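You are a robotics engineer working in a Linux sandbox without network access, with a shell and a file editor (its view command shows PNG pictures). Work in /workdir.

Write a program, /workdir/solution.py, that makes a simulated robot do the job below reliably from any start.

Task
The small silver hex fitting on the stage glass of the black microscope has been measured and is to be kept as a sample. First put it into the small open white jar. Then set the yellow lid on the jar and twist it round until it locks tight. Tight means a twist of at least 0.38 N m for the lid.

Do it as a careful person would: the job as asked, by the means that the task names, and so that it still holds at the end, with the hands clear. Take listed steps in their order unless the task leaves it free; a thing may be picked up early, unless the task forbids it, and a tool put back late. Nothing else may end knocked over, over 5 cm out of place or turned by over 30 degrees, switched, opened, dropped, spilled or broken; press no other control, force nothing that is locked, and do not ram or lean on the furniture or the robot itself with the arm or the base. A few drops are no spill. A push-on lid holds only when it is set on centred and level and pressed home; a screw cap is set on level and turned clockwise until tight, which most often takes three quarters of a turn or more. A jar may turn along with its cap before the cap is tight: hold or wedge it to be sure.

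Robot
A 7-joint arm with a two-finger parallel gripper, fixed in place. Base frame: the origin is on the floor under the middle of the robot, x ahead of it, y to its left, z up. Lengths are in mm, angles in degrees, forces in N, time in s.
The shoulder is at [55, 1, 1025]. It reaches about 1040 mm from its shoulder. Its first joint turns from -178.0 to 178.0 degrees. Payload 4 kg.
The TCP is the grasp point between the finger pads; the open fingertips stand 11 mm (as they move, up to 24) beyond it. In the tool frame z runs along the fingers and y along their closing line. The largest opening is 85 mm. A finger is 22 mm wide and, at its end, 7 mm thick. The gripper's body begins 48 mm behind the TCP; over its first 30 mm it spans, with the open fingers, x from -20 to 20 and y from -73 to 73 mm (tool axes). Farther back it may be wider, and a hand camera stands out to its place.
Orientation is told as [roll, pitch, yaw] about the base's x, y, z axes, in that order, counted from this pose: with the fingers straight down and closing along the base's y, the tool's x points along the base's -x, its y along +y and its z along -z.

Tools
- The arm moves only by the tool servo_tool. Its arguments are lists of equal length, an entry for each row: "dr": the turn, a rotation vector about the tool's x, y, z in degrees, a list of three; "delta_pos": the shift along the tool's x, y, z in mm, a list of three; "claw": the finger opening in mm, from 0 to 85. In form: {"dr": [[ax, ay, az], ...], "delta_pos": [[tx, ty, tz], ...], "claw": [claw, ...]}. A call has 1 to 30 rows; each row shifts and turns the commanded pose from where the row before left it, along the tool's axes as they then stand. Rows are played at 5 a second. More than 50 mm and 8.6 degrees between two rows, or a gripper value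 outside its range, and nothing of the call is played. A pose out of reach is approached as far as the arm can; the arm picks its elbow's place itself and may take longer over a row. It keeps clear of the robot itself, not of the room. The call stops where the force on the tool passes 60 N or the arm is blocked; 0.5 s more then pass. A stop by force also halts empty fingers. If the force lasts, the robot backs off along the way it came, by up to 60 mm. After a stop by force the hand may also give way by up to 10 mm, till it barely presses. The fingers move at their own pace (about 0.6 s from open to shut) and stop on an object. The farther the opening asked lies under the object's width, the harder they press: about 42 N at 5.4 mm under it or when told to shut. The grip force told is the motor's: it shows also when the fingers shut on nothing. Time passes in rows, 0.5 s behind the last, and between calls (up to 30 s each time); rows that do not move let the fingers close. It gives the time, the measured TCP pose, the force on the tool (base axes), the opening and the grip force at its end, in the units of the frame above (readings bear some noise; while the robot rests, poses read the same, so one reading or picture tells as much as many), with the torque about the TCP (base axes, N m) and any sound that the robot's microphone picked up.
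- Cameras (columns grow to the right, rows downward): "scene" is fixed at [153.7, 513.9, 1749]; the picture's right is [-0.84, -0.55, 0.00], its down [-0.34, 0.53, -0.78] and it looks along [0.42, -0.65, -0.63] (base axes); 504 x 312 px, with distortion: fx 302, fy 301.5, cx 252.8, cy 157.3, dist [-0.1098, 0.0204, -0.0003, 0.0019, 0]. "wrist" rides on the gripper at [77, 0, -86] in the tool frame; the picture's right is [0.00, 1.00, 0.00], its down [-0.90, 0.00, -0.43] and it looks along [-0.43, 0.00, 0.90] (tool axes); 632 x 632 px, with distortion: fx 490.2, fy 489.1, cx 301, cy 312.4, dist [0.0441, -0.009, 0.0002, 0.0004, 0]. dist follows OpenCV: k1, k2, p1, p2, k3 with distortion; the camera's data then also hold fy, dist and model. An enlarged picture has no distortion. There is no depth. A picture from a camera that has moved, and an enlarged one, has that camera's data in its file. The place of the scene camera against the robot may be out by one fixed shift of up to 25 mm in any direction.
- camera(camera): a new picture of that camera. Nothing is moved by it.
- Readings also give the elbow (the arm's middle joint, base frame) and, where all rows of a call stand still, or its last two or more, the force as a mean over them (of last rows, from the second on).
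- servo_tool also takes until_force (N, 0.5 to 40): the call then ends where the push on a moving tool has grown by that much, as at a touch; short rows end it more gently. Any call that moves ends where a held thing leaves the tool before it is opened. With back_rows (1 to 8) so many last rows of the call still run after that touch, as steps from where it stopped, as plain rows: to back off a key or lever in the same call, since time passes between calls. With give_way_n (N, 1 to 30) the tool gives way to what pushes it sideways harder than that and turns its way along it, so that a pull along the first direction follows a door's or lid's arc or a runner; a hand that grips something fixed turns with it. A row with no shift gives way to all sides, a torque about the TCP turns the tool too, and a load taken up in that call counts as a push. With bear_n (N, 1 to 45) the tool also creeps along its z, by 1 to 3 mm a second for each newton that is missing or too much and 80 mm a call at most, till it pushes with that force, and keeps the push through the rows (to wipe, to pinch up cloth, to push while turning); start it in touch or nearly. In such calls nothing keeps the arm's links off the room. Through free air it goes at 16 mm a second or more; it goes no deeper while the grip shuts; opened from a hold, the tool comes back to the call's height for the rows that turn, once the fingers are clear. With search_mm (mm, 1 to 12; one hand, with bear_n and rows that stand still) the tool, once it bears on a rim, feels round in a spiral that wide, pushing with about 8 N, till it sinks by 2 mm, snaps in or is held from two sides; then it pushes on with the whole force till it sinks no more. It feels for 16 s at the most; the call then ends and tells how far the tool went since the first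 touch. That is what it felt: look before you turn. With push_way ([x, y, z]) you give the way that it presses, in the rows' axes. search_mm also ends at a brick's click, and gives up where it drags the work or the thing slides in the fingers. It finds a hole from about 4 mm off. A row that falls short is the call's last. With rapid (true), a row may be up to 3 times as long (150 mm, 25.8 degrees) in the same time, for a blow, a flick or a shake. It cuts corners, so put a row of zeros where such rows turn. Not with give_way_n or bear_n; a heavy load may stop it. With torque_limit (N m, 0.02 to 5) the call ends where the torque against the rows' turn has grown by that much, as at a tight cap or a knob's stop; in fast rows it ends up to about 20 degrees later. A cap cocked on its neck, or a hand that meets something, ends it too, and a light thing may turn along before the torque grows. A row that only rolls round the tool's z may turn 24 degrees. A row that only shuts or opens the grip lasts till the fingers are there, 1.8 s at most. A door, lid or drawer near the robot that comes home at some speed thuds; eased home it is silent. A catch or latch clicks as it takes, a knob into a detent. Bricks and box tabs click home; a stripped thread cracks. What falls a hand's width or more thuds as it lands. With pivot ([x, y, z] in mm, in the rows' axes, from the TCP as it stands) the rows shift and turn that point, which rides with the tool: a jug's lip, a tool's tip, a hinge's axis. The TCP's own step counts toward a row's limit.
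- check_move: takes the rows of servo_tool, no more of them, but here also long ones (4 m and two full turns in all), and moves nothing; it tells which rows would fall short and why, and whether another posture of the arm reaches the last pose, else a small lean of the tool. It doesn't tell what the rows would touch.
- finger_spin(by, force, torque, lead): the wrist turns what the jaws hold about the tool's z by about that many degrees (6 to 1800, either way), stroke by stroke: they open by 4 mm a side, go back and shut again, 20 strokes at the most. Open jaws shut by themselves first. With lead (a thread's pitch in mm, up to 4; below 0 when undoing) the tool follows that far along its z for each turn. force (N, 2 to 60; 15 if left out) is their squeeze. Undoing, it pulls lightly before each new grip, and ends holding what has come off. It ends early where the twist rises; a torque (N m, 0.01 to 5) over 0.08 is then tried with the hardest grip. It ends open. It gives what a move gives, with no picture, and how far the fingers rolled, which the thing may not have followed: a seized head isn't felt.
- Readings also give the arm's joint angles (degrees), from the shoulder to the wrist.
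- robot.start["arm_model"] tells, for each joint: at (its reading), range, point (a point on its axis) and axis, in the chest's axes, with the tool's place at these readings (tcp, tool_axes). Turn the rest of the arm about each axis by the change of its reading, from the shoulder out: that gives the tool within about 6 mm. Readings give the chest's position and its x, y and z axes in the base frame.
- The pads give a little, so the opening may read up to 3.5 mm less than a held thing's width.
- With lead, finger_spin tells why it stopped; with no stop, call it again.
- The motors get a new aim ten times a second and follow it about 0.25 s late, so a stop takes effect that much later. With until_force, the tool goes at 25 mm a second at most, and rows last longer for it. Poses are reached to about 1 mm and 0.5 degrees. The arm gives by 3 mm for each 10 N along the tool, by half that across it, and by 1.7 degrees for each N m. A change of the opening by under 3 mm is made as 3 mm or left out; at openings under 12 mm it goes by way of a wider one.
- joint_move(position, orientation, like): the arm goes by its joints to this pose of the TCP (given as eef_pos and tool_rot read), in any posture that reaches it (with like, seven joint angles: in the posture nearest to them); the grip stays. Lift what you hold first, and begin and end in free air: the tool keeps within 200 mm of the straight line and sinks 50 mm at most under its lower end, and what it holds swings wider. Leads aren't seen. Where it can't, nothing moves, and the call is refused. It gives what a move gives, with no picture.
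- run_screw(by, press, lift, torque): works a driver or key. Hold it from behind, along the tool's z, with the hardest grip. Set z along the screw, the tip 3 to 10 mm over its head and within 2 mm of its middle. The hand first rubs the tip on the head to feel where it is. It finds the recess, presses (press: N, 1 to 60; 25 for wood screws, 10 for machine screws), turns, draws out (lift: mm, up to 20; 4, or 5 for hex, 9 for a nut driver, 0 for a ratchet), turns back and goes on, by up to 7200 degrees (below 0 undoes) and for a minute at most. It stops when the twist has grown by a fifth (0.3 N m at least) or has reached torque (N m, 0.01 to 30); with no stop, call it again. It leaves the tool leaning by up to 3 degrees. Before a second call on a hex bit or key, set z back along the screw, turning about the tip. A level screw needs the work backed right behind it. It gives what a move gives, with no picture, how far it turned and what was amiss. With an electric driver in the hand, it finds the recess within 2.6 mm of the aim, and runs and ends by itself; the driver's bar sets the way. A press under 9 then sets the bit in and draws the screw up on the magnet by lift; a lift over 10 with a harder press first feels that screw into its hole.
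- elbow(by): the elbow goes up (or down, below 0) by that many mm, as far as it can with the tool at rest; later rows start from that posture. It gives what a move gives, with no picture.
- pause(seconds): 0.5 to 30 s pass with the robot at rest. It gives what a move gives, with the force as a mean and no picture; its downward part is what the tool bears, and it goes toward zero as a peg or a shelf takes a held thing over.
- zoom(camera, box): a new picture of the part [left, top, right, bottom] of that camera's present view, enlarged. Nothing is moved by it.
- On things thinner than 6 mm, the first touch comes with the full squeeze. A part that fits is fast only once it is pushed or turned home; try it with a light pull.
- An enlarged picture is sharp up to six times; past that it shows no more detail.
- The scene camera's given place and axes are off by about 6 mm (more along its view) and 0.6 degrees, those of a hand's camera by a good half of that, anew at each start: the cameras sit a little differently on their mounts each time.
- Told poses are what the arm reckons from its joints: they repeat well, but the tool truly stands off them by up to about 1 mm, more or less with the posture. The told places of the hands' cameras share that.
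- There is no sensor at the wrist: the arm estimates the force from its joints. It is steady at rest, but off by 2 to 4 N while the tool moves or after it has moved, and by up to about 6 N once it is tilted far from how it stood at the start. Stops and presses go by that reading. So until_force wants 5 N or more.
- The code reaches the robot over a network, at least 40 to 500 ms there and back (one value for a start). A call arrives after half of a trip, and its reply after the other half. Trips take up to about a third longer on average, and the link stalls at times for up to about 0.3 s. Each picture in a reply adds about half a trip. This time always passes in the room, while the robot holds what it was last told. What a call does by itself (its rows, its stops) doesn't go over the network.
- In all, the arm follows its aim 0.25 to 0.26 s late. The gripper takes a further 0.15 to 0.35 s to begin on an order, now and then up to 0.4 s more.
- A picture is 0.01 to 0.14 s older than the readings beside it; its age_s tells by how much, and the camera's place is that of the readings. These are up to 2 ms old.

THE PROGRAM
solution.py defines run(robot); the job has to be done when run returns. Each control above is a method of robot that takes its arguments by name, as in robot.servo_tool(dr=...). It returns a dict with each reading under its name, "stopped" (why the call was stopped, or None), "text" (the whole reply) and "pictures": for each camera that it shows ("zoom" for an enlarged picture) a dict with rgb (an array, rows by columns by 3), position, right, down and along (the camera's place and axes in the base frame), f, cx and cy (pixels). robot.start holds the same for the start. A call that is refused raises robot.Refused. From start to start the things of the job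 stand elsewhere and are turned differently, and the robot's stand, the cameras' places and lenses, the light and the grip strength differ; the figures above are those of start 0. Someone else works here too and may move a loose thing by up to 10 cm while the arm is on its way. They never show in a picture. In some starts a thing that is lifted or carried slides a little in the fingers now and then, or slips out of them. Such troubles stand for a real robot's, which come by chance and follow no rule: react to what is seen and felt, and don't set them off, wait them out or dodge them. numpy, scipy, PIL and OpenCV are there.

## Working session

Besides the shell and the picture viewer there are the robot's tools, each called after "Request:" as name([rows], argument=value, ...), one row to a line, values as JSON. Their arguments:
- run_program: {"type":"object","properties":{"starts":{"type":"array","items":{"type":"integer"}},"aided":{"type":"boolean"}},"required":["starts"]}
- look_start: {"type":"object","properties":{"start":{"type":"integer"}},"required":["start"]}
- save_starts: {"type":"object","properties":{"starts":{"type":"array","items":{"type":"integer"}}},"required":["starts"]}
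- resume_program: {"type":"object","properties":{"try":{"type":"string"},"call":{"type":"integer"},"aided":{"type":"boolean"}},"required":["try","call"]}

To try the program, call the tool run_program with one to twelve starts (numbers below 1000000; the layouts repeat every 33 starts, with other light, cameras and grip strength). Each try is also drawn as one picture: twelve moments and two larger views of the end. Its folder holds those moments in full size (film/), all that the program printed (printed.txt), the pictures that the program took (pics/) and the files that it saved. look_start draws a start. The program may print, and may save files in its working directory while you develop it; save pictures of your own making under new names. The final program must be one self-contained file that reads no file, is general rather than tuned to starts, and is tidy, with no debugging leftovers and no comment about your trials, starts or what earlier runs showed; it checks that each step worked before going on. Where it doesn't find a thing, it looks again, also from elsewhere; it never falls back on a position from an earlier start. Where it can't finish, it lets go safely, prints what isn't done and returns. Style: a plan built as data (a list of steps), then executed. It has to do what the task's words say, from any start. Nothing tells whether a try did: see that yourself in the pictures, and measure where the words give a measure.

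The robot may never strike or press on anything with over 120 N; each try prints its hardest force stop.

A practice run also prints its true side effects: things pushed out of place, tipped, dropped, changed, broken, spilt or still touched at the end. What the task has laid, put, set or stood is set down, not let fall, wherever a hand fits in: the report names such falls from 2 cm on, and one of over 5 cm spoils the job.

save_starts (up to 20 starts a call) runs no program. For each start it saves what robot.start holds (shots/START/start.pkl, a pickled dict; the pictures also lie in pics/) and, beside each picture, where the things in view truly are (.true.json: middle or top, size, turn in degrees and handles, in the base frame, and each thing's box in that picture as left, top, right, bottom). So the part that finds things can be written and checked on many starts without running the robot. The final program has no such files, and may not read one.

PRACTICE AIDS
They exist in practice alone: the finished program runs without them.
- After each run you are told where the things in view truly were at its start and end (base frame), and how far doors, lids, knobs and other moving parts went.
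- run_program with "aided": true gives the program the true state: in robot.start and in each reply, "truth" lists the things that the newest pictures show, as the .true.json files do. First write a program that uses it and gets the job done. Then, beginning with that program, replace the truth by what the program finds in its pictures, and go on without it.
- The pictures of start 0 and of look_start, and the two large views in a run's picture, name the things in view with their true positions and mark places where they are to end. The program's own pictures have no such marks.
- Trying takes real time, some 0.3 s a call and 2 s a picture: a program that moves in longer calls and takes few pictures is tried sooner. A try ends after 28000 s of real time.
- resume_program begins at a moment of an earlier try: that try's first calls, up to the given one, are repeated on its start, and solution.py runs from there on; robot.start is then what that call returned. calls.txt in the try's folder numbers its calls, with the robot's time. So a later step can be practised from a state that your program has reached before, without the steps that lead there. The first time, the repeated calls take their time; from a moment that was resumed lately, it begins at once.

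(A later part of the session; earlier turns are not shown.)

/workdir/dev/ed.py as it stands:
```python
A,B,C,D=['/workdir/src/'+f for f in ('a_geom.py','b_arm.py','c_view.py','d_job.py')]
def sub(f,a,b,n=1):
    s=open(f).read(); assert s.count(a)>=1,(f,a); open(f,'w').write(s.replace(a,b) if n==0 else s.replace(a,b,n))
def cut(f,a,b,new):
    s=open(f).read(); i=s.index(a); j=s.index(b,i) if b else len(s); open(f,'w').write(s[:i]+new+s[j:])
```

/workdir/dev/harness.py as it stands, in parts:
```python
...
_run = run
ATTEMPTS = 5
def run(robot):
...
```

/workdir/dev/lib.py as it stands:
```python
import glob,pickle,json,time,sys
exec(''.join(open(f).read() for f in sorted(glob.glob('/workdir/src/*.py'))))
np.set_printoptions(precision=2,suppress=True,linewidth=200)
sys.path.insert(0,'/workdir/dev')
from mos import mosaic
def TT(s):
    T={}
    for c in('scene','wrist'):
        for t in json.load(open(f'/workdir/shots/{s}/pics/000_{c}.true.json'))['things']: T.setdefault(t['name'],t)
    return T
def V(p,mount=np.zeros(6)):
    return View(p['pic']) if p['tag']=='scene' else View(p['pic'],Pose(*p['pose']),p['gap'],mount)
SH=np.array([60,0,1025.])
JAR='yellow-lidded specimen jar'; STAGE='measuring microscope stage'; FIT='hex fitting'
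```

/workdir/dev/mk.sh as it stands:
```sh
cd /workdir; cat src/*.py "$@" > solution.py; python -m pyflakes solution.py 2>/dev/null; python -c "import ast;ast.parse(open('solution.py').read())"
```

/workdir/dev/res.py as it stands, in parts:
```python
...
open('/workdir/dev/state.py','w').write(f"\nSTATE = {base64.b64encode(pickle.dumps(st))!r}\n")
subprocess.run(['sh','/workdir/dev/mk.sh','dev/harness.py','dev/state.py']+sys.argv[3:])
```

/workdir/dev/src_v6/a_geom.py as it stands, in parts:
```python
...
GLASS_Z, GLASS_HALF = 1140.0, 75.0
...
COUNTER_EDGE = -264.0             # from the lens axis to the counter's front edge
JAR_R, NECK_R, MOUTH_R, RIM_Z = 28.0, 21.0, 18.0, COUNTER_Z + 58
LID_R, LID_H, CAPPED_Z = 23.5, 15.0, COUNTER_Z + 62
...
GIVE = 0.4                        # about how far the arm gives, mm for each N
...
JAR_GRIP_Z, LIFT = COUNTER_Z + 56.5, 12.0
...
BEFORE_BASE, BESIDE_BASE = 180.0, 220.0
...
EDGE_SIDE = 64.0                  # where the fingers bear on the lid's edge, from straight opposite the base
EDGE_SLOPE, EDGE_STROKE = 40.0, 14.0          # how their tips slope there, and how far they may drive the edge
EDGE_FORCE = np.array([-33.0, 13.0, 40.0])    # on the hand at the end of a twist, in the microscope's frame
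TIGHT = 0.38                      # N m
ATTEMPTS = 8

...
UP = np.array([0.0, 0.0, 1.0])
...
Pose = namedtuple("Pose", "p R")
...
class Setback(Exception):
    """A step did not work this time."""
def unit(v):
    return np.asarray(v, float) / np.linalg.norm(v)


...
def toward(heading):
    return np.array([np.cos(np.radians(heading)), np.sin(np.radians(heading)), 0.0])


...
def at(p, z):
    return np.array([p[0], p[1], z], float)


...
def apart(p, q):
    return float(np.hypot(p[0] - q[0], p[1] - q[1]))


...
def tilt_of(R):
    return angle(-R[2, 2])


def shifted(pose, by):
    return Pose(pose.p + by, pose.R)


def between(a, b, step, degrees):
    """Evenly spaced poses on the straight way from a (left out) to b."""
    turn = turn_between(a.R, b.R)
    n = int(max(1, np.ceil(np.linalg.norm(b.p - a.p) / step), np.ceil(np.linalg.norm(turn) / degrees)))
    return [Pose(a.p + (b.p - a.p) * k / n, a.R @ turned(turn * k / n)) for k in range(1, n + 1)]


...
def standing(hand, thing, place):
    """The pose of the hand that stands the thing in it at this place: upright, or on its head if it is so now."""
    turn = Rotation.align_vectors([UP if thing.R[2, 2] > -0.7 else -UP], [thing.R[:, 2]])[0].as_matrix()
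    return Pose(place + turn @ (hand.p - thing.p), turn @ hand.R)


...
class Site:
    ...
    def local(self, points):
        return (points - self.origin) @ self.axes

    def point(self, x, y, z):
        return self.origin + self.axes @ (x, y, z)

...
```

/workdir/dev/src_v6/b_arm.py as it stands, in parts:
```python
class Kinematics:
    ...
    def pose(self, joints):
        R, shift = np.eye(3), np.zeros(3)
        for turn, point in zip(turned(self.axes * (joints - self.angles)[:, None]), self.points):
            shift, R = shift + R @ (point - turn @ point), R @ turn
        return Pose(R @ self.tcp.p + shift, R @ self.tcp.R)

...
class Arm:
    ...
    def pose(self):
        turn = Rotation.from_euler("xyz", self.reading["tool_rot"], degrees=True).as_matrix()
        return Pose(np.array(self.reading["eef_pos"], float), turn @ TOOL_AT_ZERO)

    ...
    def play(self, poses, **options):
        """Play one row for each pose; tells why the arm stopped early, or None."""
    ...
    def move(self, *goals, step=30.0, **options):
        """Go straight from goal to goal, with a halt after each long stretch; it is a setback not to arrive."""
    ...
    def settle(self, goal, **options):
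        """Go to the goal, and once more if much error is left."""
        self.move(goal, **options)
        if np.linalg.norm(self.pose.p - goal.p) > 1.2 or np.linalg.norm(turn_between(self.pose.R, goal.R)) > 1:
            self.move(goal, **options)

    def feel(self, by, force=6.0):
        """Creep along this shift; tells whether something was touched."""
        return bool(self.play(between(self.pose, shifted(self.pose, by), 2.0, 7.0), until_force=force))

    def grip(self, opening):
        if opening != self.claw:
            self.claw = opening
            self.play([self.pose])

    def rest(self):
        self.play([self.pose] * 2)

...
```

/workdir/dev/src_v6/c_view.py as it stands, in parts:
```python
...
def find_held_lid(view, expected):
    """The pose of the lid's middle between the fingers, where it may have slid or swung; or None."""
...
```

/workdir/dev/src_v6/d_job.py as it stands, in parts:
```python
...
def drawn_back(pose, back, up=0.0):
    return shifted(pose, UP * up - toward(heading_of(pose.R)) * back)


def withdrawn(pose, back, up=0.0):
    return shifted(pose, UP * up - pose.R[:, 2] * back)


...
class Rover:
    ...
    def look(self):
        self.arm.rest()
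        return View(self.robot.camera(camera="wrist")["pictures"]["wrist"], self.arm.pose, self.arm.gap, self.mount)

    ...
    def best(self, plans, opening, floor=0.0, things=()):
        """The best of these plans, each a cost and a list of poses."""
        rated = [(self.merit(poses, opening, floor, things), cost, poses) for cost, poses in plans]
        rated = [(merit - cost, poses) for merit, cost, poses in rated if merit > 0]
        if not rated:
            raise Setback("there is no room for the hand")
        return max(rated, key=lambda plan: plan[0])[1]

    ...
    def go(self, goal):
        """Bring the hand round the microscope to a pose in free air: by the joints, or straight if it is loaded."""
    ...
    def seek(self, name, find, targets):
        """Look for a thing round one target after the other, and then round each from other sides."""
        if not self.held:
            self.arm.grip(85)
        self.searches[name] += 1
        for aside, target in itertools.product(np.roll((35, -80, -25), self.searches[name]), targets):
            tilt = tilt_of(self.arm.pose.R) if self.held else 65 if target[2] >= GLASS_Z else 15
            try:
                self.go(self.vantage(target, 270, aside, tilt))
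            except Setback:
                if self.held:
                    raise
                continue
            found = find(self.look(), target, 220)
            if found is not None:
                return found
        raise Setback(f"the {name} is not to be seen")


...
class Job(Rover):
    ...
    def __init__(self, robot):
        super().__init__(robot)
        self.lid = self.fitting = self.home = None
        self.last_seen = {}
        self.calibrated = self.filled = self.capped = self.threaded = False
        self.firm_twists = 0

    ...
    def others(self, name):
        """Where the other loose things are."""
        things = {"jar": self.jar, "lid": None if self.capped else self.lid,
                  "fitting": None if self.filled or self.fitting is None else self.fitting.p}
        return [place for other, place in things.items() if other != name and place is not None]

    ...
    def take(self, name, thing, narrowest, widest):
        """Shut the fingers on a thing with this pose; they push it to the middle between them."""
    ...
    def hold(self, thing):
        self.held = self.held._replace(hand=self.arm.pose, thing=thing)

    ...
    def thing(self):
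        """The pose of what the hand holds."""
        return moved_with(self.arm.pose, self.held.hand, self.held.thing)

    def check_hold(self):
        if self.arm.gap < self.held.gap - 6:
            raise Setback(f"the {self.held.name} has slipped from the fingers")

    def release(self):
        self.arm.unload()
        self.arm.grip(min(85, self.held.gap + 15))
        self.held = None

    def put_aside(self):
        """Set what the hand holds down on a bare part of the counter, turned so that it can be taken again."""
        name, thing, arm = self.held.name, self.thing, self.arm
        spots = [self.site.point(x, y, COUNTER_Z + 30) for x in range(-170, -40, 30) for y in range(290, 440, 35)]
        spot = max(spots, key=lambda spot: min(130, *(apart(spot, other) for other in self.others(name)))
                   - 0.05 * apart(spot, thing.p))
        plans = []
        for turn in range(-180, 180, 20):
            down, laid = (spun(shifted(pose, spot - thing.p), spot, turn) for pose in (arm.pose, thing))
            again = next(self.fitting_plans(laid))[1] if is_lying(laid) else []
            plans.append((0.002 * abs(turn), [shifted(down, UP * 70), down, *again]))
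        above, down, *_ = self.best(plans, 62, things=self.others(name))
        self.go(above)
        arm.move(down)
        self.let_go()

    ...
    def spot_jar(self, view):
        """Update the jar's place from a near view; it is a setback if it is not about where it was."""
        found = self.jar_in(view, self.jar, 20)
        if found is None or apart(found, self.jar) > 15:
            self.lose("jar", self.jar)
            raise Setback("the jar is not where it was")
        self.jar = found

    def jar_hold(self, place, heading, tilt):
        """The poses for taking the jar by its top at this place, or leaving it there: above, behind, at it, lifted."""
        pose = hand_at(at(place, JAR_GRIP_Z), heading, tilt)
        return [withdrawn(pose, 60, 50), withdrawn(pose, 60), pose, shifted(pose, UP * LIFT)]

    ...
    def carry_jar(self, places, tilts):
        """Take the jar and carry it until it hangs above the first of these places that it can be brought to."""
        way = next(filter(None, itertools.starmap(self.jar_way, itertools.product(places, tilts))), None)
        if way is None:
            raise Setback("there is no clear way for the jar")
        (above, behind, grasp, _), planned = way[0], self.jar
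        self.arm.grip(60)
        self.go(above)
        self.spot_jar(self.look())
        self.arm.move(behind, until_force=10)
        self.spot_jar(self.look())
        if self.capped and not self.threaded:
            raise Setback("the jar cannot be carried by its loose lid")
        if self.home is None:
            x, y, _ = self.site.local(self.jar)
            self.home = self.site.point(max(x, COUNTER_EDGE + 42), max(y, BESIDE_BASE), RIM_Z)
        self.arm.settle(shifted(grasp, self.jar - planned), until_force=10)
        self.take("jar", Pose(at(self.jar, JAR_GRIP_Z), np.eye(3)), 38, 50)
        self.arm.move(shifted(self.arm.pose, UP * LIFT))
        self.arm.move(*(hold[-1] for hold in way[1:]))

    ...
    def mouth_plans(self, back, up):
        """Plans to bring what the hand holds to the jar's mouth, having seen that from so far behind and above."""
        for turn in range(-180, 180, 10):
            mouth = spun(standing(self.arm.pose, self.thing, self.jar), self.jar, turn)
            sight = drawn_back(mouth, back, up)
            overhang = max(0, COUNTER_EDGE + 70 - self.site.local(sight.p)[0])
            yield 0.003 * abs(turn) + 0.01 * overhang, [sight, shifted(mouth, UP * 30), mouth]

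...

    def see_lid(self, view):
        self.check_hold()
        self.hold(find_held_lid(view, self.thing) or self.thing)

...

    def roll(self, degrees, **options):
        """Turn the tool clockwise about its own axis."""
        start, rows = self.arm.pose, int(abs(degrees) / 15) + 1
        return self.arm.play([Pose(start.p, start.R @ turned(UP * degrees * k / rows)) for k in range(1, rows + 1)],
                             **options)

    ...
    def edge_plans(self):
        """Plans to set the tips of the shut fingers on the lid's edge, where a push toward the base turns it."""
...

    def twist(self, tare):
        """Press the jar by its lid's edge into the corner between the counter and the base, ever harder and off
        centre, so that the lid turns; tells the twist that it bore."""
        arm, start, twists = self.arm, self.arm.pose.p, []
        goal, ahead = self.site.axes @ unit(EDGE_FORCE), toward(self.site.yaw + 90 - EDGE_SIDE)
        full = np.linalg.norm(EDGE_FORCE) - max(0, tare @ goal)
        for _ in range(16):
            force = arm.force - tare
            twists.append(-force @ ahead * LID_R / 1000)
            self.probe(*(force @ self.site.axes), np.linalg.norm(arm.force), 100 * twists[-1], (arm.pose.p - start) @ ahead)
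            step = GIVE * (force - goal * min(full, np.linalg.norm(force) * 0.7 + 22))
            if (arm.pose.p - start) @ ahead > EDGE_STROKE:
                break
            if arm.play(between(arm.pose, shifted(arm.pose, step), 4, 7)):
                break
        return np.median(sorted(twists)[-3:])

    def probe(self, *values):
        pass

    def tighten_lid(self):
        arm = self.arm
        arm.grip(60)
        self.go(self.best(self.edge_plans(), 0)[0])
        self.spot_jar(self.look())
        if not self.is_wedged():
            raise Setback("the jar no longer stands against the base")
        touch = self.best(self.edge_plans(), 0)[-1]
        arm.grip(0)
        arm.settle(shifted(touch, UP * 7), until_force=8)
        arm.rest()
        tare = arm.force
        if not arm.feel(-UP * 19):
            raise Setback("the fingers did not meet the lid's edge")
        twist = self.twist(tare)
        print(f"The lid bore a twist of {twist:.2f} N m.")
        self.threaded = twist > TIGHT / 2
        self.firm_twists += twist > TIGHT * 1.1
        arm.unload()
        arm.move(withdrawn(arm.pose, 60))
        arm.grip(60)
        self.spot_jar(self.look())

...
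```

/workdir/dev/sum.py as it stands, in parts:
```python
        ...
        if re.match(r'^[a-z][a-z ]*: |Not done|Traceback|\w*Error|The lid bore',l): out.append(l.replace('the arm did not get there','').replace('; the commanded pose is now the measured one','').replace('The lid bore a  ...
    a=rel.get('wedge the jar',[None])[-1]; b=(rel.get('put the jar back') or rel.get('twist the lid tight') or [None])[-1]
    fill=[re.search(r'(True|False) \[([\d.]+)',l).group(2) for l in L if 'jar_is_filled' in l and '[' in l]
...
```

```bash
cd /workdir && cat > /tmp/e.py <<'E'
exec(open('dev/ed.py').read())
# twist
cut(D,"    def twist(self, tare):","    def probe(",'''    def touch_edge(self):
        """Bring the shut fingers down on the lid's edge, and again farther in or out if the height of the touch
        shows that it is off the middle of their sloping tips; tells the force on the hand before the touch."""
        arm, touch = self.arm, self.best(self.edge_plans(), 0)[-1]
        arm.grip(0)
        for _ in range(4):
            arm.settle(shifted(touch, UP * 7), until_force=8)
            arm.rest()
            tare = arm.force
            arm.feel(-UP * 19)
            too_low = touch.p[2] - 1 - arm.pose.p[2]
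            if abs(too_low) < 2:
                return tare
            touch = shifted(touch, toward(self.site.yaw - EDGE_SIDE) * 0.6 * too_low)
        raise Setback("the fingers did not meet the lid's edge")

    def twist(self, tare):
        """Press the jar by its lid's edge into the corner between the counter and the base, ever harder and off
        centre, so that the lid turns; tells the twist that it bore in two readings."""
        arm, start, twists = self.arm, self.arm.pose.p, [0.0, 0.0]
        goal, ahead = self.site.axes @ unit(EDGE_FORCE), toward(self.site.yaw + 90 - EDGE_SIDE)
        full = np.linalg.norm(EDGE_FORCE) - max(0, tare @ goal)
        for _ in range(12):
            force = arm.force - tare
            twists = sorted(twists + [-force @ ahead * LID_R / 1000])
            self.probe(*(force @ self.site.axes), np.linalg.norm(arm.force), -force @ ahead * LID_R / 10, (arm.pose.p - start) @ ahead)
            if twists[-2] > TIGHT * 1.35 or (arm.pose.p - start) @ ahead > EDGE_STROKE:
                break
            step = GIVE * (force - goal * min(full, np.linalg.norm(force) * 0.7 + 22))
            if arm.play(between(arm.pose, shifted(arm.pose, step), 4, 7)) or arm.pose.p[2] < start[2] - 3.5:
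                break
        return twists[-2]

''')
cut(D,"        touch = self.best(self.edge_plans(), 0)[-1]\n        arm.grip(0)\n        arm.settle","        print(f\"The lid bore",'''        twist = self.twist(self.touch_edge())
''')
# lid
cut(D,"    def see_lid(self, view):","    def roll(",'''    def jar_comes_along(self):
        """Whether the lid in the hand is on the jar's neck: lifted and shifted, it then comes to stand as high."""
        arm = self.arm
        arm.move(shifted(arm.pose, UP * LIFT), drawn_back(arm.pose, 50, LIFT), step=10)
        if not arm.feel(-UP * (LIFT + 6)):
            return False
        self.jar, self.carried = at(self.thing.p, RIM_Z), True
        return True

    def set_lid_on(self):
        arm = self.arm
        self.go(self.best(self.mouth_plans(45, 43), 48)[0])
        view = self.look()
        self.check_hold()
        self.hold(find_held_lid(view, self.thing) or self.thing)
        self.spot_jar(view)
        arm.settle(standing(arm.pose, self.thing, self.jar + UP * (LID_H / 2 + 10)))
        touched = arm.feel(-UP * 27)
        if touched and self.thing.p[2] > RIM_Z + 2:
            arm.play([arm.pose] * 3, bear_n=10, search_mm=3)
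        self.check_hold()
        if not touched or self.thing.p[2] > RIM_Z + 2 and not self.jar_comes_along():
            raise Setback("the lid does not go over the jar's neck")
        self.capped, self.held = True, self.held._replace(name="jar")
        if tilt_of(arm.pose.R) > 5:
            self.release()
            arm.move(withdrawn(arm.pose, 60))

''')
sub(D,"min(130, *(apart(spot, other) for other in self.others(name)))","min([130] + [apart(spot, other) for other in self.others(name)])")
# home
sub(D,"self.calibrated = self.filled = self.capped = self.threaded = False","self.calibrated = self.carried = self.filled = self.capped = self.threaded = False")
sub(D,'''        if self.home is None:
            x, y, _ = self.site.local(self.jar)
            self.home = self.site.point(max(x, COUNTER_EDGE + 42), max(y, BESIDE_BASE), RIM_Z)
''','')
sub(D,'''        self.take("jar", Pose(at(self.jar, JAR_GRIP_Z), np.eye(3)), 38, 50)
''','''        self.take("jar", Pose(at(self.jar, JAR_GRIP_Z), np.eye(3)), 38, 50)
        self.carried = True
''')
sub(D,'''        self.jar = found

''','''        self.jar = found
        if self.home is None or not self.carried and apart(found, self.home) > 55:
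            x, y, _ = self.site.local(found)
            self.home = self.site.point(max(x, COUNTER_EDGE + 42), max(y, BESIDE_BASE), RIM_Z)

''')
sub(D,'''        """Update the jar's place from a near view; it is a setback if it is not about where it was."""''','''        """Update the jar's place from a near view; it is a setback if it is not about where it was. Its home is
        where it was first seen so, or where someone else has put it since."""''')
sub(D,'''        for aside, target in itertools.product(np.roll((35, -80, -25), self.searches[name]), targets):
            tilt = tilt_of(self.arm.pose.R) if self.held else 65 if target[2] >= GLASS_Z else 15
''','''        as_held = tilt_of(self.arm.pose.R)
        for aside, target in itertools.product(np.roll((35, -80, -25), self.searches[name]), targets):
            tilt = as_held if self.held else 65 if target[2] >= GLASS_Z else 15
''')
sub(A,"ATTEMPTS = 8","ATTEMPTS = 12")
sub('dev/harness.py',"ATTEMPTS = 5","ATTEMPTS = 9")
E
python /tmp/e.py && sh dev/mk.sh dev/harness.py && grep -n "def tighten_lid" -A20 src/d_job.py; cat dev/mock.py | head -150
```

```text
678:    def tighten_lid(self):
679-        arm = self.arm
680-        arm.grip(60)
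681-        self.go(self.best(self.edge_plans(), 0)[0])
682-        self.spot_jar(self.look())
683-        if not self.is_wedged():
684-            raise Setback("the jar no longer stands against the base")
685-        twist = self.twist(self.touch_edge())
686-        print(f"The lid bore a twist of {twist:.2f} N m.")
687-        self.threaded = twist > TIGHT / 2
688-        self.firm_twists += twist > TIGHT * 1.1
689-        arm.unload()
690-        arm.move(withdrawn(arm.pose, 60))
691-        arm.grip(60)
692-        self.spot_jar(self.look())
693-
694-    def is_home(self):
695-        return apart(self.jar, self.home) < 25
696-
697-    def put_jar_back(self):
698-        """Stand the jar where it stood, by two holds if that is under the stage."""
# mock.py [starts] [seed]: the plan on a kinematic stand-in; tells setbacks and the least clearances
exec(open('/workdir/dev/lib.py').read())
import io,traceback
from multiprocessing import Pool
SITES=pickle.load(open('/workdir/dev/sites2.pkl','rb'))
LAY=pickle.load(open('/workdir/dev/layouts.pkl','rb'))
GRAY=np.full((632,632,3),100,np.uint8)
class Refused(Exception): pass
class World:
    Refused=Refused
    def __init__(w,s,seed):
        w.start=dict(pickle.load(open(f'/workdir/shots/{s}/start.pkl','rb'))); w.K=Kinematics(w.start)
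        w.site=Site(*SITES[s]); w.rng=np.random.default_rng(seed*100+s); w.seed=seed
        w.th={'jar':Pose(at(LAY[s]['jar'],RIM_Z),np.eye(3)),'lid':Pose(at(LAY[s]['lid'],COUNTER_Z+7.5),np.eye(3)),'fitting':Pose(at(LAY[s]['fit'],GLASS_Z+15),np.eye(3))}
        w.home=w.th['jar'].p; w.filled=w.capped=False; w.held=None; w.gap=85.; w.q=np.array(w.start['joint angles'],float); w.pose=w.K.pose(w.q)
        w.low=(999,''); w.link=(999,''); w.short=[]; w.n=0; w.moved=None; w.first=True
        w.event=w.rng.integers(25,130) if 0<seed<100 else -1; w.drop=seed>=100
    def reaches(w,pose):
        q=w.K.posture(pose); return q[3]>12 and np.all(q>w.K.limits[:,0])and np.all(q<w.K.limits[:,1])
    def where(w): return next(f.name for f in traceback.extract_stack()[::-1] if f.name in vars(Job) and f.name!='grasp_fitting')
    def visit(w,pose,q=None,free=False):
        if w.held: w.th[w.held]=moved_with(pose,w.pose,w.th[w.held])
        w.pose=pose; w.q=w.K.posture(pose) if q is None else q
        if w.first: return
        c=w.site.clearance([pose],max(1,round(w.gap/5)*5),COUNTER_Z-6).min()
        if c<w.low[0]: w.low=(round(c),w.where())
        P=w.K.links(w.q); c=w.site.distance(P).min()-65; P=P[5:]
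        over=w.site.local(P)[:,0]>COUNTER_EDGE-60
        if over.any(): c=min(c,(P[over,2]-65-CLUTTER_Z).min()+30)
        if c<w.link[0]: w.link=(round(c),w.where())
        if not w.reaches(pose) and w.where() not in w.short: w.short.append(w.where())
    def reply(w,stopped=None):
        w.n+=1
        if w.n>=w.event>0 and not w.moved: w.shove()
        return {'eef_pos':w.pose.p.tolist(),'tool_rot':Rotation.from_matrix(w.pose.R@TOOL_AT_ZERO).as_euler('xyz',degrees=True).tolist(),'joint angles':w.q.tolist(),'wrist_force':[0,0,0],'ft_torque':[0,0,0],'finger_gap':w.gap,'stopped':stopped}
    def shove(w):
        name=w.rng.choice(['jar','jar','lid','fitting'])
        if name==w.held or name=='lid' and w.capped or name=='fitting' and w.filled or np.linalg.norm(w.th[name].p-w.pose.p)<130: return
        p=w.th[name].p+toward(w.rng.uniform(0,360))*w.rng.uniform(40,100); x,y,z=w.site.local(p)
        if name=='fitting':
            if z>1000 and (abs(x)>100 or abs(y)>190): return
        elif x<COUNTER_EDGE+30 or x>60 or y>480 or w.site.distance(at(p,950))<30 or any(apart(p,t.p)<60 for k,t in w.th.items() if k!=name and k!='fitting' and not w.capped): return
        w.th[name]=Pose(p,w.th[name].R); w.moved=f'{name}->{x:.0f},{y:.0f}'
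        if name=='jar': w.home=None
    def blocked(w,pose):
        if not w.held: return w.gap<5 and w.capped and (pose.p+pose.R[:,2]*FINGERTIP)[2]<CAPPED_Z
        t=moved_with(pose,w.pose,w.th[w.held]).p
        if w.held=='jar': x,y,_=w.site.local(t); return t[2]<RIM_Z-.5 or y<170 and x>BASE_FRONT-JAR_R+.5
        if w.held=='lid': return t[2]<(970 if apart(t,w.th['jar'].p)<5 else COUNTER_Z+7)
        return t[2]<w.site.below(t)[2]+(12 if is_lying(w.th['fitting']) else 15)
    def servo_tool(w,dr,delta_pos,claw,until_force=None,**kw):
        for r,d in zip(dr,delta_pos):
            assert np.linalg.norm(d)<=50 and (np.linalg.norm(r)<=8.6 or np.linalg.norm(r[:2])<.1 and abs(r[2])<=24)
            pose=Pose(w.pose.p+w.pose.R@d,w.pose.R@turned(r))
            if until_force and w.blocked(pose): return w.reply('touch')
            w.visit(pose)
            if w.drop and w.held=='fitting' and w.where()=='bottle_fitting' and w.rng.random()<.12:
                w.drop=False; t=w.th['fitting'].p
                for _ in range(200):
                    p=w.site.below(t+at(w.rng.normal(0,40,2),0)); x,y,z=w.site.local(p)
                    if x>COUNTER_EDGE+15 and w.site.distance(p+UP*16)>15 and min(apart(p,w.th[k].p) for k in ('jar','lid'))>45: break
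                tilt=w.rng.choice([0,99,99,99,180]); w.th['fitting']=Pose(p+UP*RESTS[tilt],turned(UP*w.rng.uniform(0,360))@turned((0,tilt,0))@turned(UP*30))
                w.held=None; w.gap=0; w.moved=f'drop {x:.0f},{y:.0f},{z:.0f} t{tilt} h{wrap(bearing(w.th["fitting"].R[:,2])-w.site.yaw):.0f}'
                return w.reply('left the tool')
        c=claw[-1]
        if w.held and c>w.gap:
            t=w.th[w.held].p
            if w.held=='fitting' and apart(t,w.th['jar'].p)<5: w.filled=True
            if w.held=='fitting' and not w.filled: f=w.th['fitting']; w.th['fitting']=Pose(w.site.below(t)+UP*(12.2 if is_lying(f) else 15),f.R)
            if w.held=='lid' and apart(t,w.th['jar'].p)<5: w.capped=True
            if w.held=='jar': w.th['jar']=Pose(at(t,RIM_Z),np.eye(3))
            w.held=None
        if not w.held:
            old,w.gap=w.gap,c
            for name,width,off in (('jar',47 if w.capped else 41,0),('lid',47,0),('fitting',20,6)):
                if name=='lid' and w.capped or name=='fitting' and w.filled: continue
                if c<width<old and np.linalg.norm(w.th[name].p+w.th[name].R[:,2]*off-w.pose.p-w.pose.R[:,2]*15)<(22 if off else 9): w.held,w.gap=name,width
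        return w.reply()
    def joint_move(w,position,orientation,like):
        if np.linalg.norm(w.K.links(np.array(like))[:,:2]-MAST,axis=1).min()<112: raise Refused('mast')
        for q in np.linspace(w.q,like,15): w.visit(w.K.pose(q),q)
        w.visit(Pose(np.array(position),Rotation.from_euler('xyz',orientation,degrees=True).as_matrix()@TOOL_AT_ZERO)); w.first=False
        return w.reply()
    def check_move(w,dr,delta_pos,claw):
        pose=w.pose
        for r,d in zip(dr,delta_pos):
            pose=Pose(pose.p+pose.R@d,pose.R@turned(r))
            if not w.K.reaches(pose): return {'would fall short':1}
        return {}
    def camera(w,camera):
        R=w.pose.R; a=R@unit(CAMERA_AIM)
        return {'pictures':{'wrist':dict(rgb=GRAY,position=w.pose.p+R@CAMERA,right=R[:,1],down=np.cross(a,R[:,1]),along=a,f=490,cx=301,cy=312)}}
    def sees(w,view,p,r,least=.5):
        P=p+circle(r,12); ok=np.isfinite(view.sample(view.light,P))&((P-view.position)@view.axes[:,2]>0)
        ok&=(w.site.distance(np.linspace(P+UP*3,view.position,40)).min(0)>0)
        return ok.mean()>=least
def one(a):
    s,seed=a; w=World(s,seed); G=globals()
    def near(p,q,reach): return np.abs(p-q)[:2].max()<reach+4
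    G['find_glass']=lambda v,sh: w.site if w.sees(v,at(w.site.origin,GLASS_Z),75,.8) else None
    G['mount_error']=lambda vs,c: np.zeros(6) if len(vs)>2 else None
    G['find_jar']=lambda v,n,r: w.th['jar'].p if not w.capped and near(w.th['jar'].p,n,r) and w.sees(v,w.th['jar'].p,20,.4) else None
    def lid(v,n,r,top):
        p=at(w.th['jar'].p,CAPPED_Z-7.5) if w.capped else w.th['lid'].p
        return p if abs(p[2]+7.5-top)<5 and near(p,n,r) and w.sees(v,p,20) else None
    G['find_lid']=lid
    G['find_fitting']=lambda v,n,r,*a: w.th['fitting'] if not w.filled and abs(w.th['fitting'].p[2]-15-n[2])<5 and near(w.th['fitting'].p,n,r) and w.sees(v,w.th['fitting'].p+UP*5,5) else None
    G['pick_out_fitting']=lambda v,P: w.th['fitting'] if len(P) and not w.filled and np.linalg.norm(P+UP*14-w.th['fitting'].p,axis=1).min()<12 and w.sees(v,w.th['fitting'].p+UP*5,5) else None
    G['find_held_lid']=lambda v,e: e
    G['jar_shows']=lambda v,rim: apart(rim,w.th['jar'].p)<5
    G['jar_is_filled']=lambda v,rim: w.filled
    Job.twist=lambda j,t: .5
    out=io.StringIO(); t=time.process_time()
    with contextlib.redirect_stdout(out):
        try: run(w)
        except Exception: traceback.print_exc(file=out)
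    L=[l for l in out.getvalue().split('\n') if l and not l.startswith('The lid bore')]; ok=L[-1].startswith('The fitting is in')
    off=0 if w.home is None else apart(w.home,w.th['jar'].p)
    c=Counter(L[:-1] if ok else L)
    bad=not ok or len(L)>1+2*bool(w.moved) or off>45 or w.low[0]<3 or w.link[0]<10 or bool(w.short)
    return bad,f"{s}/{seed} {'ok' if ok else 'FAIL'} n{w.n} {time.process_time()-t:.0f}s off{off:.0f} hand{w.low} link{w.link} {w.short or ''} {w.moved or ''} "+' | '.join(f'{v}x {k[:110]}' for k,v in c.items())
if __name__=='__main__':
    S=eval(sys.argv[1]) if len(sys.argv)>1 else range(33); seeds=eval(sys.argv[2]) if len(sys.argv)>2 else [0]
    with Pool() as p: R=p.map(one,[(s,k) for k in seeds for s in S],1)
    for l in [l for bad,l in R if bad or len(sys.argv)>3][:14]: print(l[:330])
    print(sum(b for b,_ in R),'bad of',len(R))
```

```bash
cd /workdir && cat > /tmp/e.py <<'E'
exec(open('dev/ed.py').read())
cut(D,"        arm, start, twists = self.arm, self.arm.pose.p, [0.0, 0.0]","    def probe(",'''        arm, start, force, twists = self.arm, self.arm.pose.p, np.zeros(3), [0.0, 0.0]
        goal, ahead = self.site.axes @ unit(EDGE_FORCE), toward(self.site.yaw + 90 - EDGE_SIDE)
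        full = np.linalg.norm(EDGE_FORCE) - max(0, tare @ goal)
        while len(twists) < 14 and twists[-2] < TIGHT * 1.35 and (arm.pose.p - start) @ ahead < EDGE_STROKE:
            step = GIVE * (force - goal * min(full, np.linalg.norm(force) * 0.7 + 22))
            if arm.pose.p[2] < start[2] - 4 or arm.play(between(arm.pose, shifted(arm.pose, step), 4, 7)):
                raise Setback("the fingers do not stay on the lid's edge")
            force = arm.force - tare
            twists = sorted(twists + [-force @ ahead * LID_R / 1000])
            self.probe(*(force @ self.site.axes), np.linalg.norm(arm.force), -force @ ahead * LID_R / 10, (arm.pose.p - start) @ ahead)
        return twists[-2]

''')
sub(D,'''        if self.capped and not self.threaded:
            raise Setback("the jar cannot be carried by its loose lid")
''','')
sub(D,"apart(found, self.home) > 55","apart(found, self.home) > 45")
sub(D,"drawn_back(arm.pose, 50, LIFT), step=10)","drawn_back(arm.pose, 50, LIFT), until_force=10)")
sub('dev/mock.py',"FINGERTIP)[2]<CAPPED_Z","FINGERTIP)[2]<CAPPED_Z-1.5")
sub('dev/sum.py',"rel.get('wedge the jar',[None])[-1]","rel.get('wedge the jar',[None])[0]")
E
python /tmp/e.py && sh dev/mk.sh dev/harness.py && timeout 550 python dev/mock.py
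```

```text
22/0 ok n141 11s off10 hand(5, 'carry_jar') link(40, 'survey_counter') ['locate_fitting']  
1 bad of 33
```

Request:
run_program(starts=[2,8,12,13,14,15], aided=true)

```text
start 2: the program ran to its end; ended at 420 s after 203 calls; force stops 0; side effects: none; picture: runs/074_start2/film.png
truly, at the start (base frame, mm): hex fitting middle [328.0, -718.0, 1155.0], turned -107.0 degrees; yellow-lidded specimen jar middle [424.0, -482.0, 943.0], turned 18.0 degrees
truly, at the end (base frame, mm): yellow-lidded specimen jar middle [430.0, -476.0, 943.0], turned 128.0 degrees; lid middle [430.0, -476.0, 968.0], turned 153.0 degrees; measuring microscope lamp dial middle [354.0, -552.0, 978.0], turned to 180.0 degrees (shut 0.0, open 180.0); measuring microscope cross slide middle [381.0, -735.0, 1062.0], slid to 0.0 (shut -20.0, open 20.0); measuring microscope stage middle [381.0, -736.0, 1114.0], slid to 0.0 (shut -20.0, open 20.0); measuring microscope front feed screw middle [220.0, -662.0, 1062.0], turned to 0.0 degrees (shut -3600.0, open 3600.0); instrument case middle [759.0, -632.0, 944.0], turned -135.0 degrees; micrometer case middle [781.0, -257.0, 926.0], turned -135.0 degrees; outside micrometer middle [777.0, -261.0, 935.0], turned -135.0 degrees; instrument case middle [865.0, -455.0, 927.0], turned -138.0 degrees
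truly, parts that move: measuring microscope lamp dial turns from 0 (shut) to 180 (open) degrees: 180 at the start, 180 to 180 on the way, 180 at the end; third counter unit shallow drawer slides from 0 (shut) to 394 (open) mm: 0 at the start, 0 to 0 on the way, 0 at the end; measuring microscope cross slide slides from -20 (shut) to 20 (open) mm: 0 at the start, 0 to 0 on the way, 0 at the end; measuring microscope stage slides from -20 (shut) to 20 (open) mm: 0 at the start, 0 to 0 on the way, 0 at the end; measuring microscope front feed screw turns from -3600 (shut) to 3600 (open) degrees: 0 at the start, 0 to 0 on the way, 0 at the end; measuring microscope head slides from 0 (shut) to 40 (open) mm: 10 at the start, 10 to 10 on the way, 10 at the end; measuring microscope side feed screw turns from -3600 (shut) to 3600 (open) degrees: 0 at the start, 0 to 0 on the way, 0 at the end; fourth counter unit shallow drawer slides from 0 (shut) to 394 (open) mm: 0 at the start, 0 to 0 on the way, 0 at the end

start 8: the program ran to its end; ended at 438 s after 233 calls; force stops 0; side effects: none; picture: runs/074_start8/film.png
truly, at the start (base frame, mm): hex fitting middle [710.0, -298.0, 1155.0], turned 161.0 degrees; yellow-lidded specimen jar middle [691.0, 162.0, 943.0], turned 26.0 degrees; lid middle [500.0, 163.0, 921.0], turned -90.0 degrees; measuring microscope lamp dial middle [541.0, -190.0, 978.0], turned to 180.0 degrees (shut 0.0, open 180.0); measuring microscope front feed screw middle [524.0, -363.0, 1062.0], turned to 0.0 degrees (shut -3600.0, open 3600.0); third counter unit shallow drawer middle [630.0, 55.0, 766.0], slid to 0.0 (shut 0.0, open 394.0)
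truly, at the end (base frame, mm): yellow-lidded specimen jar middle [720.0, 102.0, 943.0], turned 140.0 degrees; lid middle [720.0, 102.0, 968.0], turned 125.0 degrees; instrument case middle [850.0, 83.0, 944.0], turned -90.0 degrees; instrument case middle [800.0, 283.0, 927.0], turned -93.0 degrees; measuring microscope lamp dial middle [541.0, -190.0, 978.0], turned to 180.0 degrees (shut 0.0, open 180.0); micrometer case middle [600.0, 363.0, 926.0], turned -90.0 degrees; outside micrometer middle [600.0, 358.0, 935.0], turned -90.0 degrees; measuring microscope stage middle [690.0, -301.0, 1114.0], slid to 0.0 (shut -20.0, open 20.0); measuring microscope cross slide middle [689.0, -300.0, 1062.0], slid to 0.0 (shut -20.0, open 20.0)
truly, parts that move: measuring microscope lamp dial turns from 0 (shut) to 180 (open) degrees: 180 at the start, 180 to 180 on the way, 180 at the end; measuring microscope front feed screw turns from -3600 (shut) to 3600 (open) degrees: 0 at the start, 0 to 0 on the way, 0 at the end; third counter unit shallow drawer slides from 0 (shut) to 394 (open) mm: 0 at the start, 0 to 0 on the way, 0 at the end; measuring microscope head slides from 0 (shut) to 40 (open) mm: 10 at the start, 10 to 10 on the way, 10 at the end; measuring microscope stage slides from -20 (shut) to 20 (open) mm: 0 at the start, 0 to 0 on the way, 0 at the end; measuring microscope cross slide slides from -20 (shut) to 20 (open) mm: 0 at the start, 0 to 0 on the way, 0 at the end; measuring microscope side feed screw turns from -3600 (shut) to 3600 (open) degrees: 0 at the start, 0 to 0 on the way, 0 at the end; fourth counter unit shallow drawer slides from 0 (shut) to 394 (open) mm: 0 at the start, 0 to 0 on the way, 0 at the end

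start 12: the program ran to its end; ended at 435 s after 261 calls; force stops 0; side effects: none; picture: runs/074_start12/film.png
truly, at the start (base frame, mm): hex fitting middle [705.0, 17.0, 1155.0], turned 160.0 degrees; yellow-lidded specimen jar middle [504.0, 276.0, 943.0], turned -21.0 degrees; measuring microscope front feed screw middle [524.0, -13.0, 1062.0], turned to 0.0 degrees (shut -3600.0, open 3600.0); measuring microscope stage middle [690.0, 49.0, 1114.0], slid to 0.0 (shut -20.0, open 20.0); measuring microscope cross slide middle [689.0, 50.0, 1062.0], slid to 0.0 (shut -20.0, open 20.0); measuring microscope lamp dial middle [541.0, 160.0, 978.0], turned to 180.0 degrees (shut 0.0, open 180.0); measuring microscope head middle [735.0, 50.0, 1423.0], slid to 10.0 (shut 0.0, open 40.0); fourth counter unit shallow drawer middle [630.0, -60.0, 765.0], slid to 0.0 (shut 0.0, open 394.0); measuring microscope focus screw middle [902.0, -25.0, 1274.0], turned to 360.0 degrees (shut 0.0, open 1440.0)
truly, at the end (base frame, mm): yellow-lidded specimen jar middle [504.0, 277.0, 943.0], turned 149.0 degrees; lid middle [504.0, 276.0, 968.0], turned -105.0 degrees; measuring microscope lamp dial middle [541.0, 160.0, 978.0], turned to 180.0 degrees (shut 0.0, open 180.0); measuring microscope front feed screw middle [524.0, -13.0, 1062.0], turned to 0.0 degrees (shut -3600.0, open 3600.0); measuring microscope cross slide middle [689.0, 50.0, 1062.0], slid to 0.0 (shut -20.0, open 20.0); measuring microscope stage middle [690.0, 49.0, 1114.0], slid to 0.0 (shut -20.0, open 20.0); instrument case middle [850.0, 435.0, 944.0], turned -90.0 degrees
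truly, parts that move: measuring microscope front feed screw turns from -3600 (shut) to 3600 (open) degrees: 0 at the start, 0 to 0 on the way, 0 at the end; measuring microscope stage slides from -20 (shut) to 20 (open) mm: 0 at the start, 0 to 0 on the way, 0 at the end; measuring microscope cross slide slides from -20 (shut) to 20 (open) mm: 0 at the start, 0 to 0 on the way, 0 at the end; measuring microscope lamp dial turns from 0 (shut) to 180 (open) degrees: 180 at the start, 180 to 180 on the way, 180 at the end; measuring microscope head slides from 0 (shut) to 40 (open) mm: 10 at the start, 10 to 10 on the way, 10 at the end; fourth counter unit shallow drawer slides from 0 (shut) to 394 (open) mm: 0 at the start, 0 to 0 on the way, 0 at the end; measuring microscope focus screw turns from 0 (shut) to 1440 (open) degrees: 360 at the start, 360 to 360 on the way, 360 at the end; measuring microscope side feed screw turns from -3600 (shut) to 3600 (open) degrees: 0 at the start, 0 to 0 on the way, 0 at the end

start 13: the program ran to its end; ended at 383 s after 217 calls; force stops 0; side effects: none; picture: runs/074_start13/film.png
truly, at the start (base frame, mm): hex fitting middle [693.0, -195.0, 1155.0], turned -36.0 degrees; yellow-lidded specimen jar middle [531.0, 225.0, 943.0], turned -70.0 degrees; lid middle [627.0, 170.0, 921.0], turned -90.0 degrees; measuring microscope lamp dial middle [591.0, -140.0, 978.0], turned to 180.0 degrees (shut 0.0, open 180.0); third counter unit shallow drawer middle [680.0, 105.0, 766.0], slid to 0.0 (shut 0.0, open 394.0); measuring microscope front feed screw middle [574.0, -313.0, 1062.0], turned to 0.0 degrees (shut -3600.0, open 3600.0); micrometer case middle [727.0, 370.0, 926.0], turned -90.0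 degrees; measuring microscope stage middle [740.0, -251.0, 1114.0], slid to 0.0 (shut -20.0, open 20.0); measuring microscope cross slide middle [739.0, -250.0, 1062.0], slid to 0.0 (shut -20.0, open 20.0)
truly, at the end (base frame, mm): yellow-lidded specimen jar middle [531.0, 226.0, 943.0], turned 162.0 degrees; lid middle [531.0, 226.0, 968.0], turned -54.0 degrees; outside micrometer middle [727.0, 365.0, 935.0], turned -90.0 degrees; micrometer case middle [727.0, 370.0, 926.0], turned -90.0 degrees; measuring microscope lamp dial middle [591.0, -140.0, 978.0], turned to 180.0 degrees (shut 0.0, open 180.0)
truly, parts that move: measuring microscope lamp dial turns from 0 (shut) to 180 (open) degrees: 180 at the start, 180 to 180 on the way, 180 at the end; third counter unit shallow drawer slides from 0 (shut) to 394 (open) mm: 0 at the start, 0 to 0 on the way, 0 at the end; measuring microscope front feed screw turns from -3600 (shut) to 3600 (open) degrees: 0 at the start, 0 to 0 on the way, 0 at the end; measuring microscope stage slides from -20 (shut) to 20 (open) mm: 0 at the start, 0 to 0 on the way, 0 at the end; measuring microscope cross slide slides from -20 (shut) to 20 (open) mm: 0 at the start, 0 to 0 on the way, 0 at the end; measuring microscope head slides from 0 (shut) to 40 (open) mm: 10 at the start, 10 to 10 on the way, 10 at the end; measuring microscope side feed screw turns from -3600 (shut) to 3600 (open) degrees: 0 at the start, 0 to 0 on the way, 0 at the end; fourth counter unit shallow drawer slides from 0 (shut) to 394 (open) mm: 0 at the start, 0 to 0 on the way, 0 at the end

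start 14: the program ran to its end; ended at 983 s after 316 calls; force stops 0; side effects: none; picture: runs/074_start14/film.png
truly, at the start (base frame, mm): hex fitting middle [589.0, -322.0, 1155.0], turned 87.0 degrees; yellow-lidded specimen jar middle [596.0, -83.0, 943.0], turned 110.0 degrees; measuring microscope lamp dial middle [441.0, -240.0, 978.0], turned to 180.0 degrees (shut 0.0, open 180.0); measuring microscope stage middle [590.0, -351.0, 1114.0], slid to 0.0 (shut -20.0, open 20.0); lid middle [400.0, 112.0, 921.0], turned -90.0 degrees; instrument case middle [750.0, 32.0, 944.0], turned -90.0 degrees; measuring microscope front feed screw middle [424.0, -413.0, 1062.0], turned to 0.0 degrees (shut -3600.0, open 3600.0); instrument case middle [700.0, 232.0, 927.0], turned -93.0 degrees; measuring microscope head middle [635.0, -350.0, 1423.0], slid to 10.0 (shut 0.0, open 40.0); micrometer case middle [500.0, 312.0, 926.0], turned -90.0 degrees; outside micrometer middle [500.0, 307.0, 935.0], turned -90.0 degrees
truly, at the end (base frame, mm): hex fitting middle [534.0, -102.0, 926.0], turned 106.0 degrees; yellow-lidded specimen jar middle [535.0, -3.0, 943.0], turned 106.0 degrees; lid middle [400.0, 112.0, 921.0], turned -90.0 degrees; instrument case middle [750.0, 32.0, 944.0], turned -90.0 degrees; measuring microscope cross slide middle [589.0, -350.0, 1062.0], slid to 0.0 (shut -20.0, open 20.0); measuring microscope stage middle [590.0, -351.0, 1114.0], slid to 0.0 (shut -20.0, open 20.0); instrument case middle [700.0, 232.0, 927.0], turned -93.0 degrees; micrometer case middle [500.0, 312.0, 926.0], turned -90.0 degrees; outside micrometer middle [500.0, 307.0, 935.0], turned -90.0 degrees; measuring microscope front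 feed screw middle [424.0, -413.0, 1062.0], turned to 0.0 degrees (shut -3600.0, open 3600.0)
truly, parts that move: measuring microscope lamp dial turns from 0 (shut) to 180 (open) degrees: 180 at the start, 180 to 180 on the way, 180 at the end; measuring microscope stage slides from -20 (shut) to 20 (open) mm: 0 at the start, 0 to 0 on the way, 0 at the end; measuring microscope front feed screw turns from -3600 (shut) to 3600 (open) degrees: 0 at the start, 0 to 0 on the way, 0 at the end; measuring microscope head slides from 0 (shut) to 40 (open) mm: 10 at the start, 10 to 10 on the way, 10 at the end; measuring microscope cross slide slides from -20 (shut) to 20 (open) mm: 0 at the start, 0 to 0 on the way, 0 at the end; third counter unit shallow drawer slides from 0 (shut) to 394 (open) mm: 0 at the start, 0 to 0 on the way, 0 at the end; measuring microscope side feed screw turns from -3600 (shut) to 3600 (open) degrees: 0 at the start, 0 to 0 on the way, 0 at the end; measuring microscope power button slides from 0 (shut) to 3 (open) mm: -0 at the start, -0 to -0 on the way, -0 at the end

start 15: the program ran to its end; ended at 374 s after 185 calls; force stops 0; side effects: none; picture: runs/074_start15/film.png
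truly, at the start (base frame, mm): hex fitting middle [728.0, -202.0, 1155.0], turned -112.0 degrees; yellow-lidded specimen jar middle [667.0, 45.0, 943.0], turned 175.0 degrees; measuring microscope lamp dial middle [591.0, -140.0, 978.0], turned to 180.0 degrees (shut 0.0, open 180.0); lid middle [602.0, 170.0, 921.0], turned -90.0 degrees; measuring microscope front feed screw middle [574.0, -313.0, 1062.0], turned to 0.0 degrees (shut -3600.0, open 3600.0); measuring microscope stage middle [740.0, -251.0, 1114.0], slid to 0.0 (shut -20.0, open 20.0)
truly, at the end (base frame, mm): yellow-lidded specimen jar middle [665.0, 47.0, 943.0], turned -87.0 degrees; lid middle [665.0, 47.0, 968.0], turned 167.0 degrees; measuring microscope stage middle [740.0, -251.0, 1114.0], slid to 0.0 (shut -20.0, open 20.0); measuring microscope cross slide middle [739.0, -250.0, 1062.0], slid to 0.0 (shut -20.0, open 20.0); third counter unit shallow drawer middle [680.0, 105.0, 766.0], slid to 0.0 (shut 0.0, open 394.0); instrument case middle [952.0, 90.0, 944.0], turned -90.0 degrees; micrometer case middle [702.0, 370.0, 926.0], turned -90.0 degrees; outside micrometer middle [702.0, 365.0, 935.0], turned -90.0 degrees; instrument case middle [902.0, 290.0, 927.0], turned -93.0 degrees; measuring microscope front feed screw middle [574.0, -313.0, 1062.0], turned to 0.0 degrees (shut -3600.0, open 3600.0)
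truly, parts that move: measuring microscope lamp dial turns from 0 (shut) to 180 (open) degrees: 180 at the start, 180 to 180 on the way, 180 at the end; measuring microscope front feed screw turns from -3600 (shut) to 3600 (open) degrees: 0 at the start, 0 to 0 on the way, 0 at the end; measuring microscope stage slides from -20 (shut) to 20 (open) mm: 0 at the start, 0 to 0 on the way, 0 at the end; measuring microscope head slides from 0 (shut) to 40 (open) mm: 10 at the start, 10 to 10 on the way, 10 at the end; measuring microscope cross slide slides from -20 (shut) to 20 (open) mm: 0 at the start, 0 to 0 on the way, 0 at the end; third counter unit shallow drawer slides from 0 (shut) to 394 (open) mm: 0 at the start, 0 to 0 on the way, 0 at the end; digital indicator data button slides from 0 (shut) to 3 (open) mm: -0 at the start, -0 to -0 on the way, -0 at the end; measuring microscope side feed screw turns from -3600 (shut) to 3600 (open) degrees: 0 at the start, 0 to 0 on the way, 0 at the end
```

```bash
cd /workdir && R=$(ls runs | tail -1 | cut -c1-3); python dev/sum.py $R; python dev/tw.py $R
```

```text
074_start2 fsmftftptsrwttB grip 41 fill 0.03,0.18 REL 36 25 +11 DONE | take the fitting: the fitting is not as it was | T 0.51 N m. | T 0.56 N m.
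074_start8 fsmfmftptsrwttttB grip 24 fill 0.14 REL 1 -15 +16 DONE | make room round the jar: the jar is not where it was | T 0.38 N m. | T 0.49 N m. | T 0.41 N m. | T 0.46 N m.
074_start12 fsfmftfftptsrwtttB grip 34 fill 0.03,0.18 REL 121 106 +15 DONE | take the fitting:  (stopped in row 3: the held thing left the tool) | T 0.31 N m. | T 0.46 N m. | T 0.45 N m.
074_start13 fsmftftpfmftsrwttB grip 24 fill 0.02,0.25 REL 156 144 +12 DONE | take the fitting: the fitting is not as it was | put the fitting into the jar: the jar is not where it was | T 0.45 N m. | T 0.56 N m.
074_start14 fsmfftpffsffsffsfsfsfsfsfs grip 23 fill 0.03,0.03,0.03,0.02,0.03,0.03,0.03,0.03 REL None None  FAIL | make room round the jar:  (stopped in row 6: the held thing left the tool) | put the fitting into the jar:  (stopped in row 10: the held thing left the tool) | shift the fitting to where it can be taken:  (stopped in row 3: the held thing left the tool) | shift the fitting to where it can be taken:  (stopped in row 3: the held thing left the tool) | shift the fitting to where it can be taken: the fitting is not as it was | shift the fitting to where it can be taken: the fitting is not as it was | shift the fitting to where it can be taken: the fitting is not as it was | shift the fitting to where it can be taken: the fitting is not as it was | shift the fitting to where it can be taken: the fitting is not as it was | shift the fitting to where it can be taken: the fitting is not as it was | Not done: find the fitting; shift the fitting to where it can be taken; take the fitting; put the fitting into the jar; take the l
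074_start15 fsmftptsrwttB grip 42 fill 0.15 REL -90 -106 +16 DONE | T 0.46 N m. | T 0.43 N m.
```

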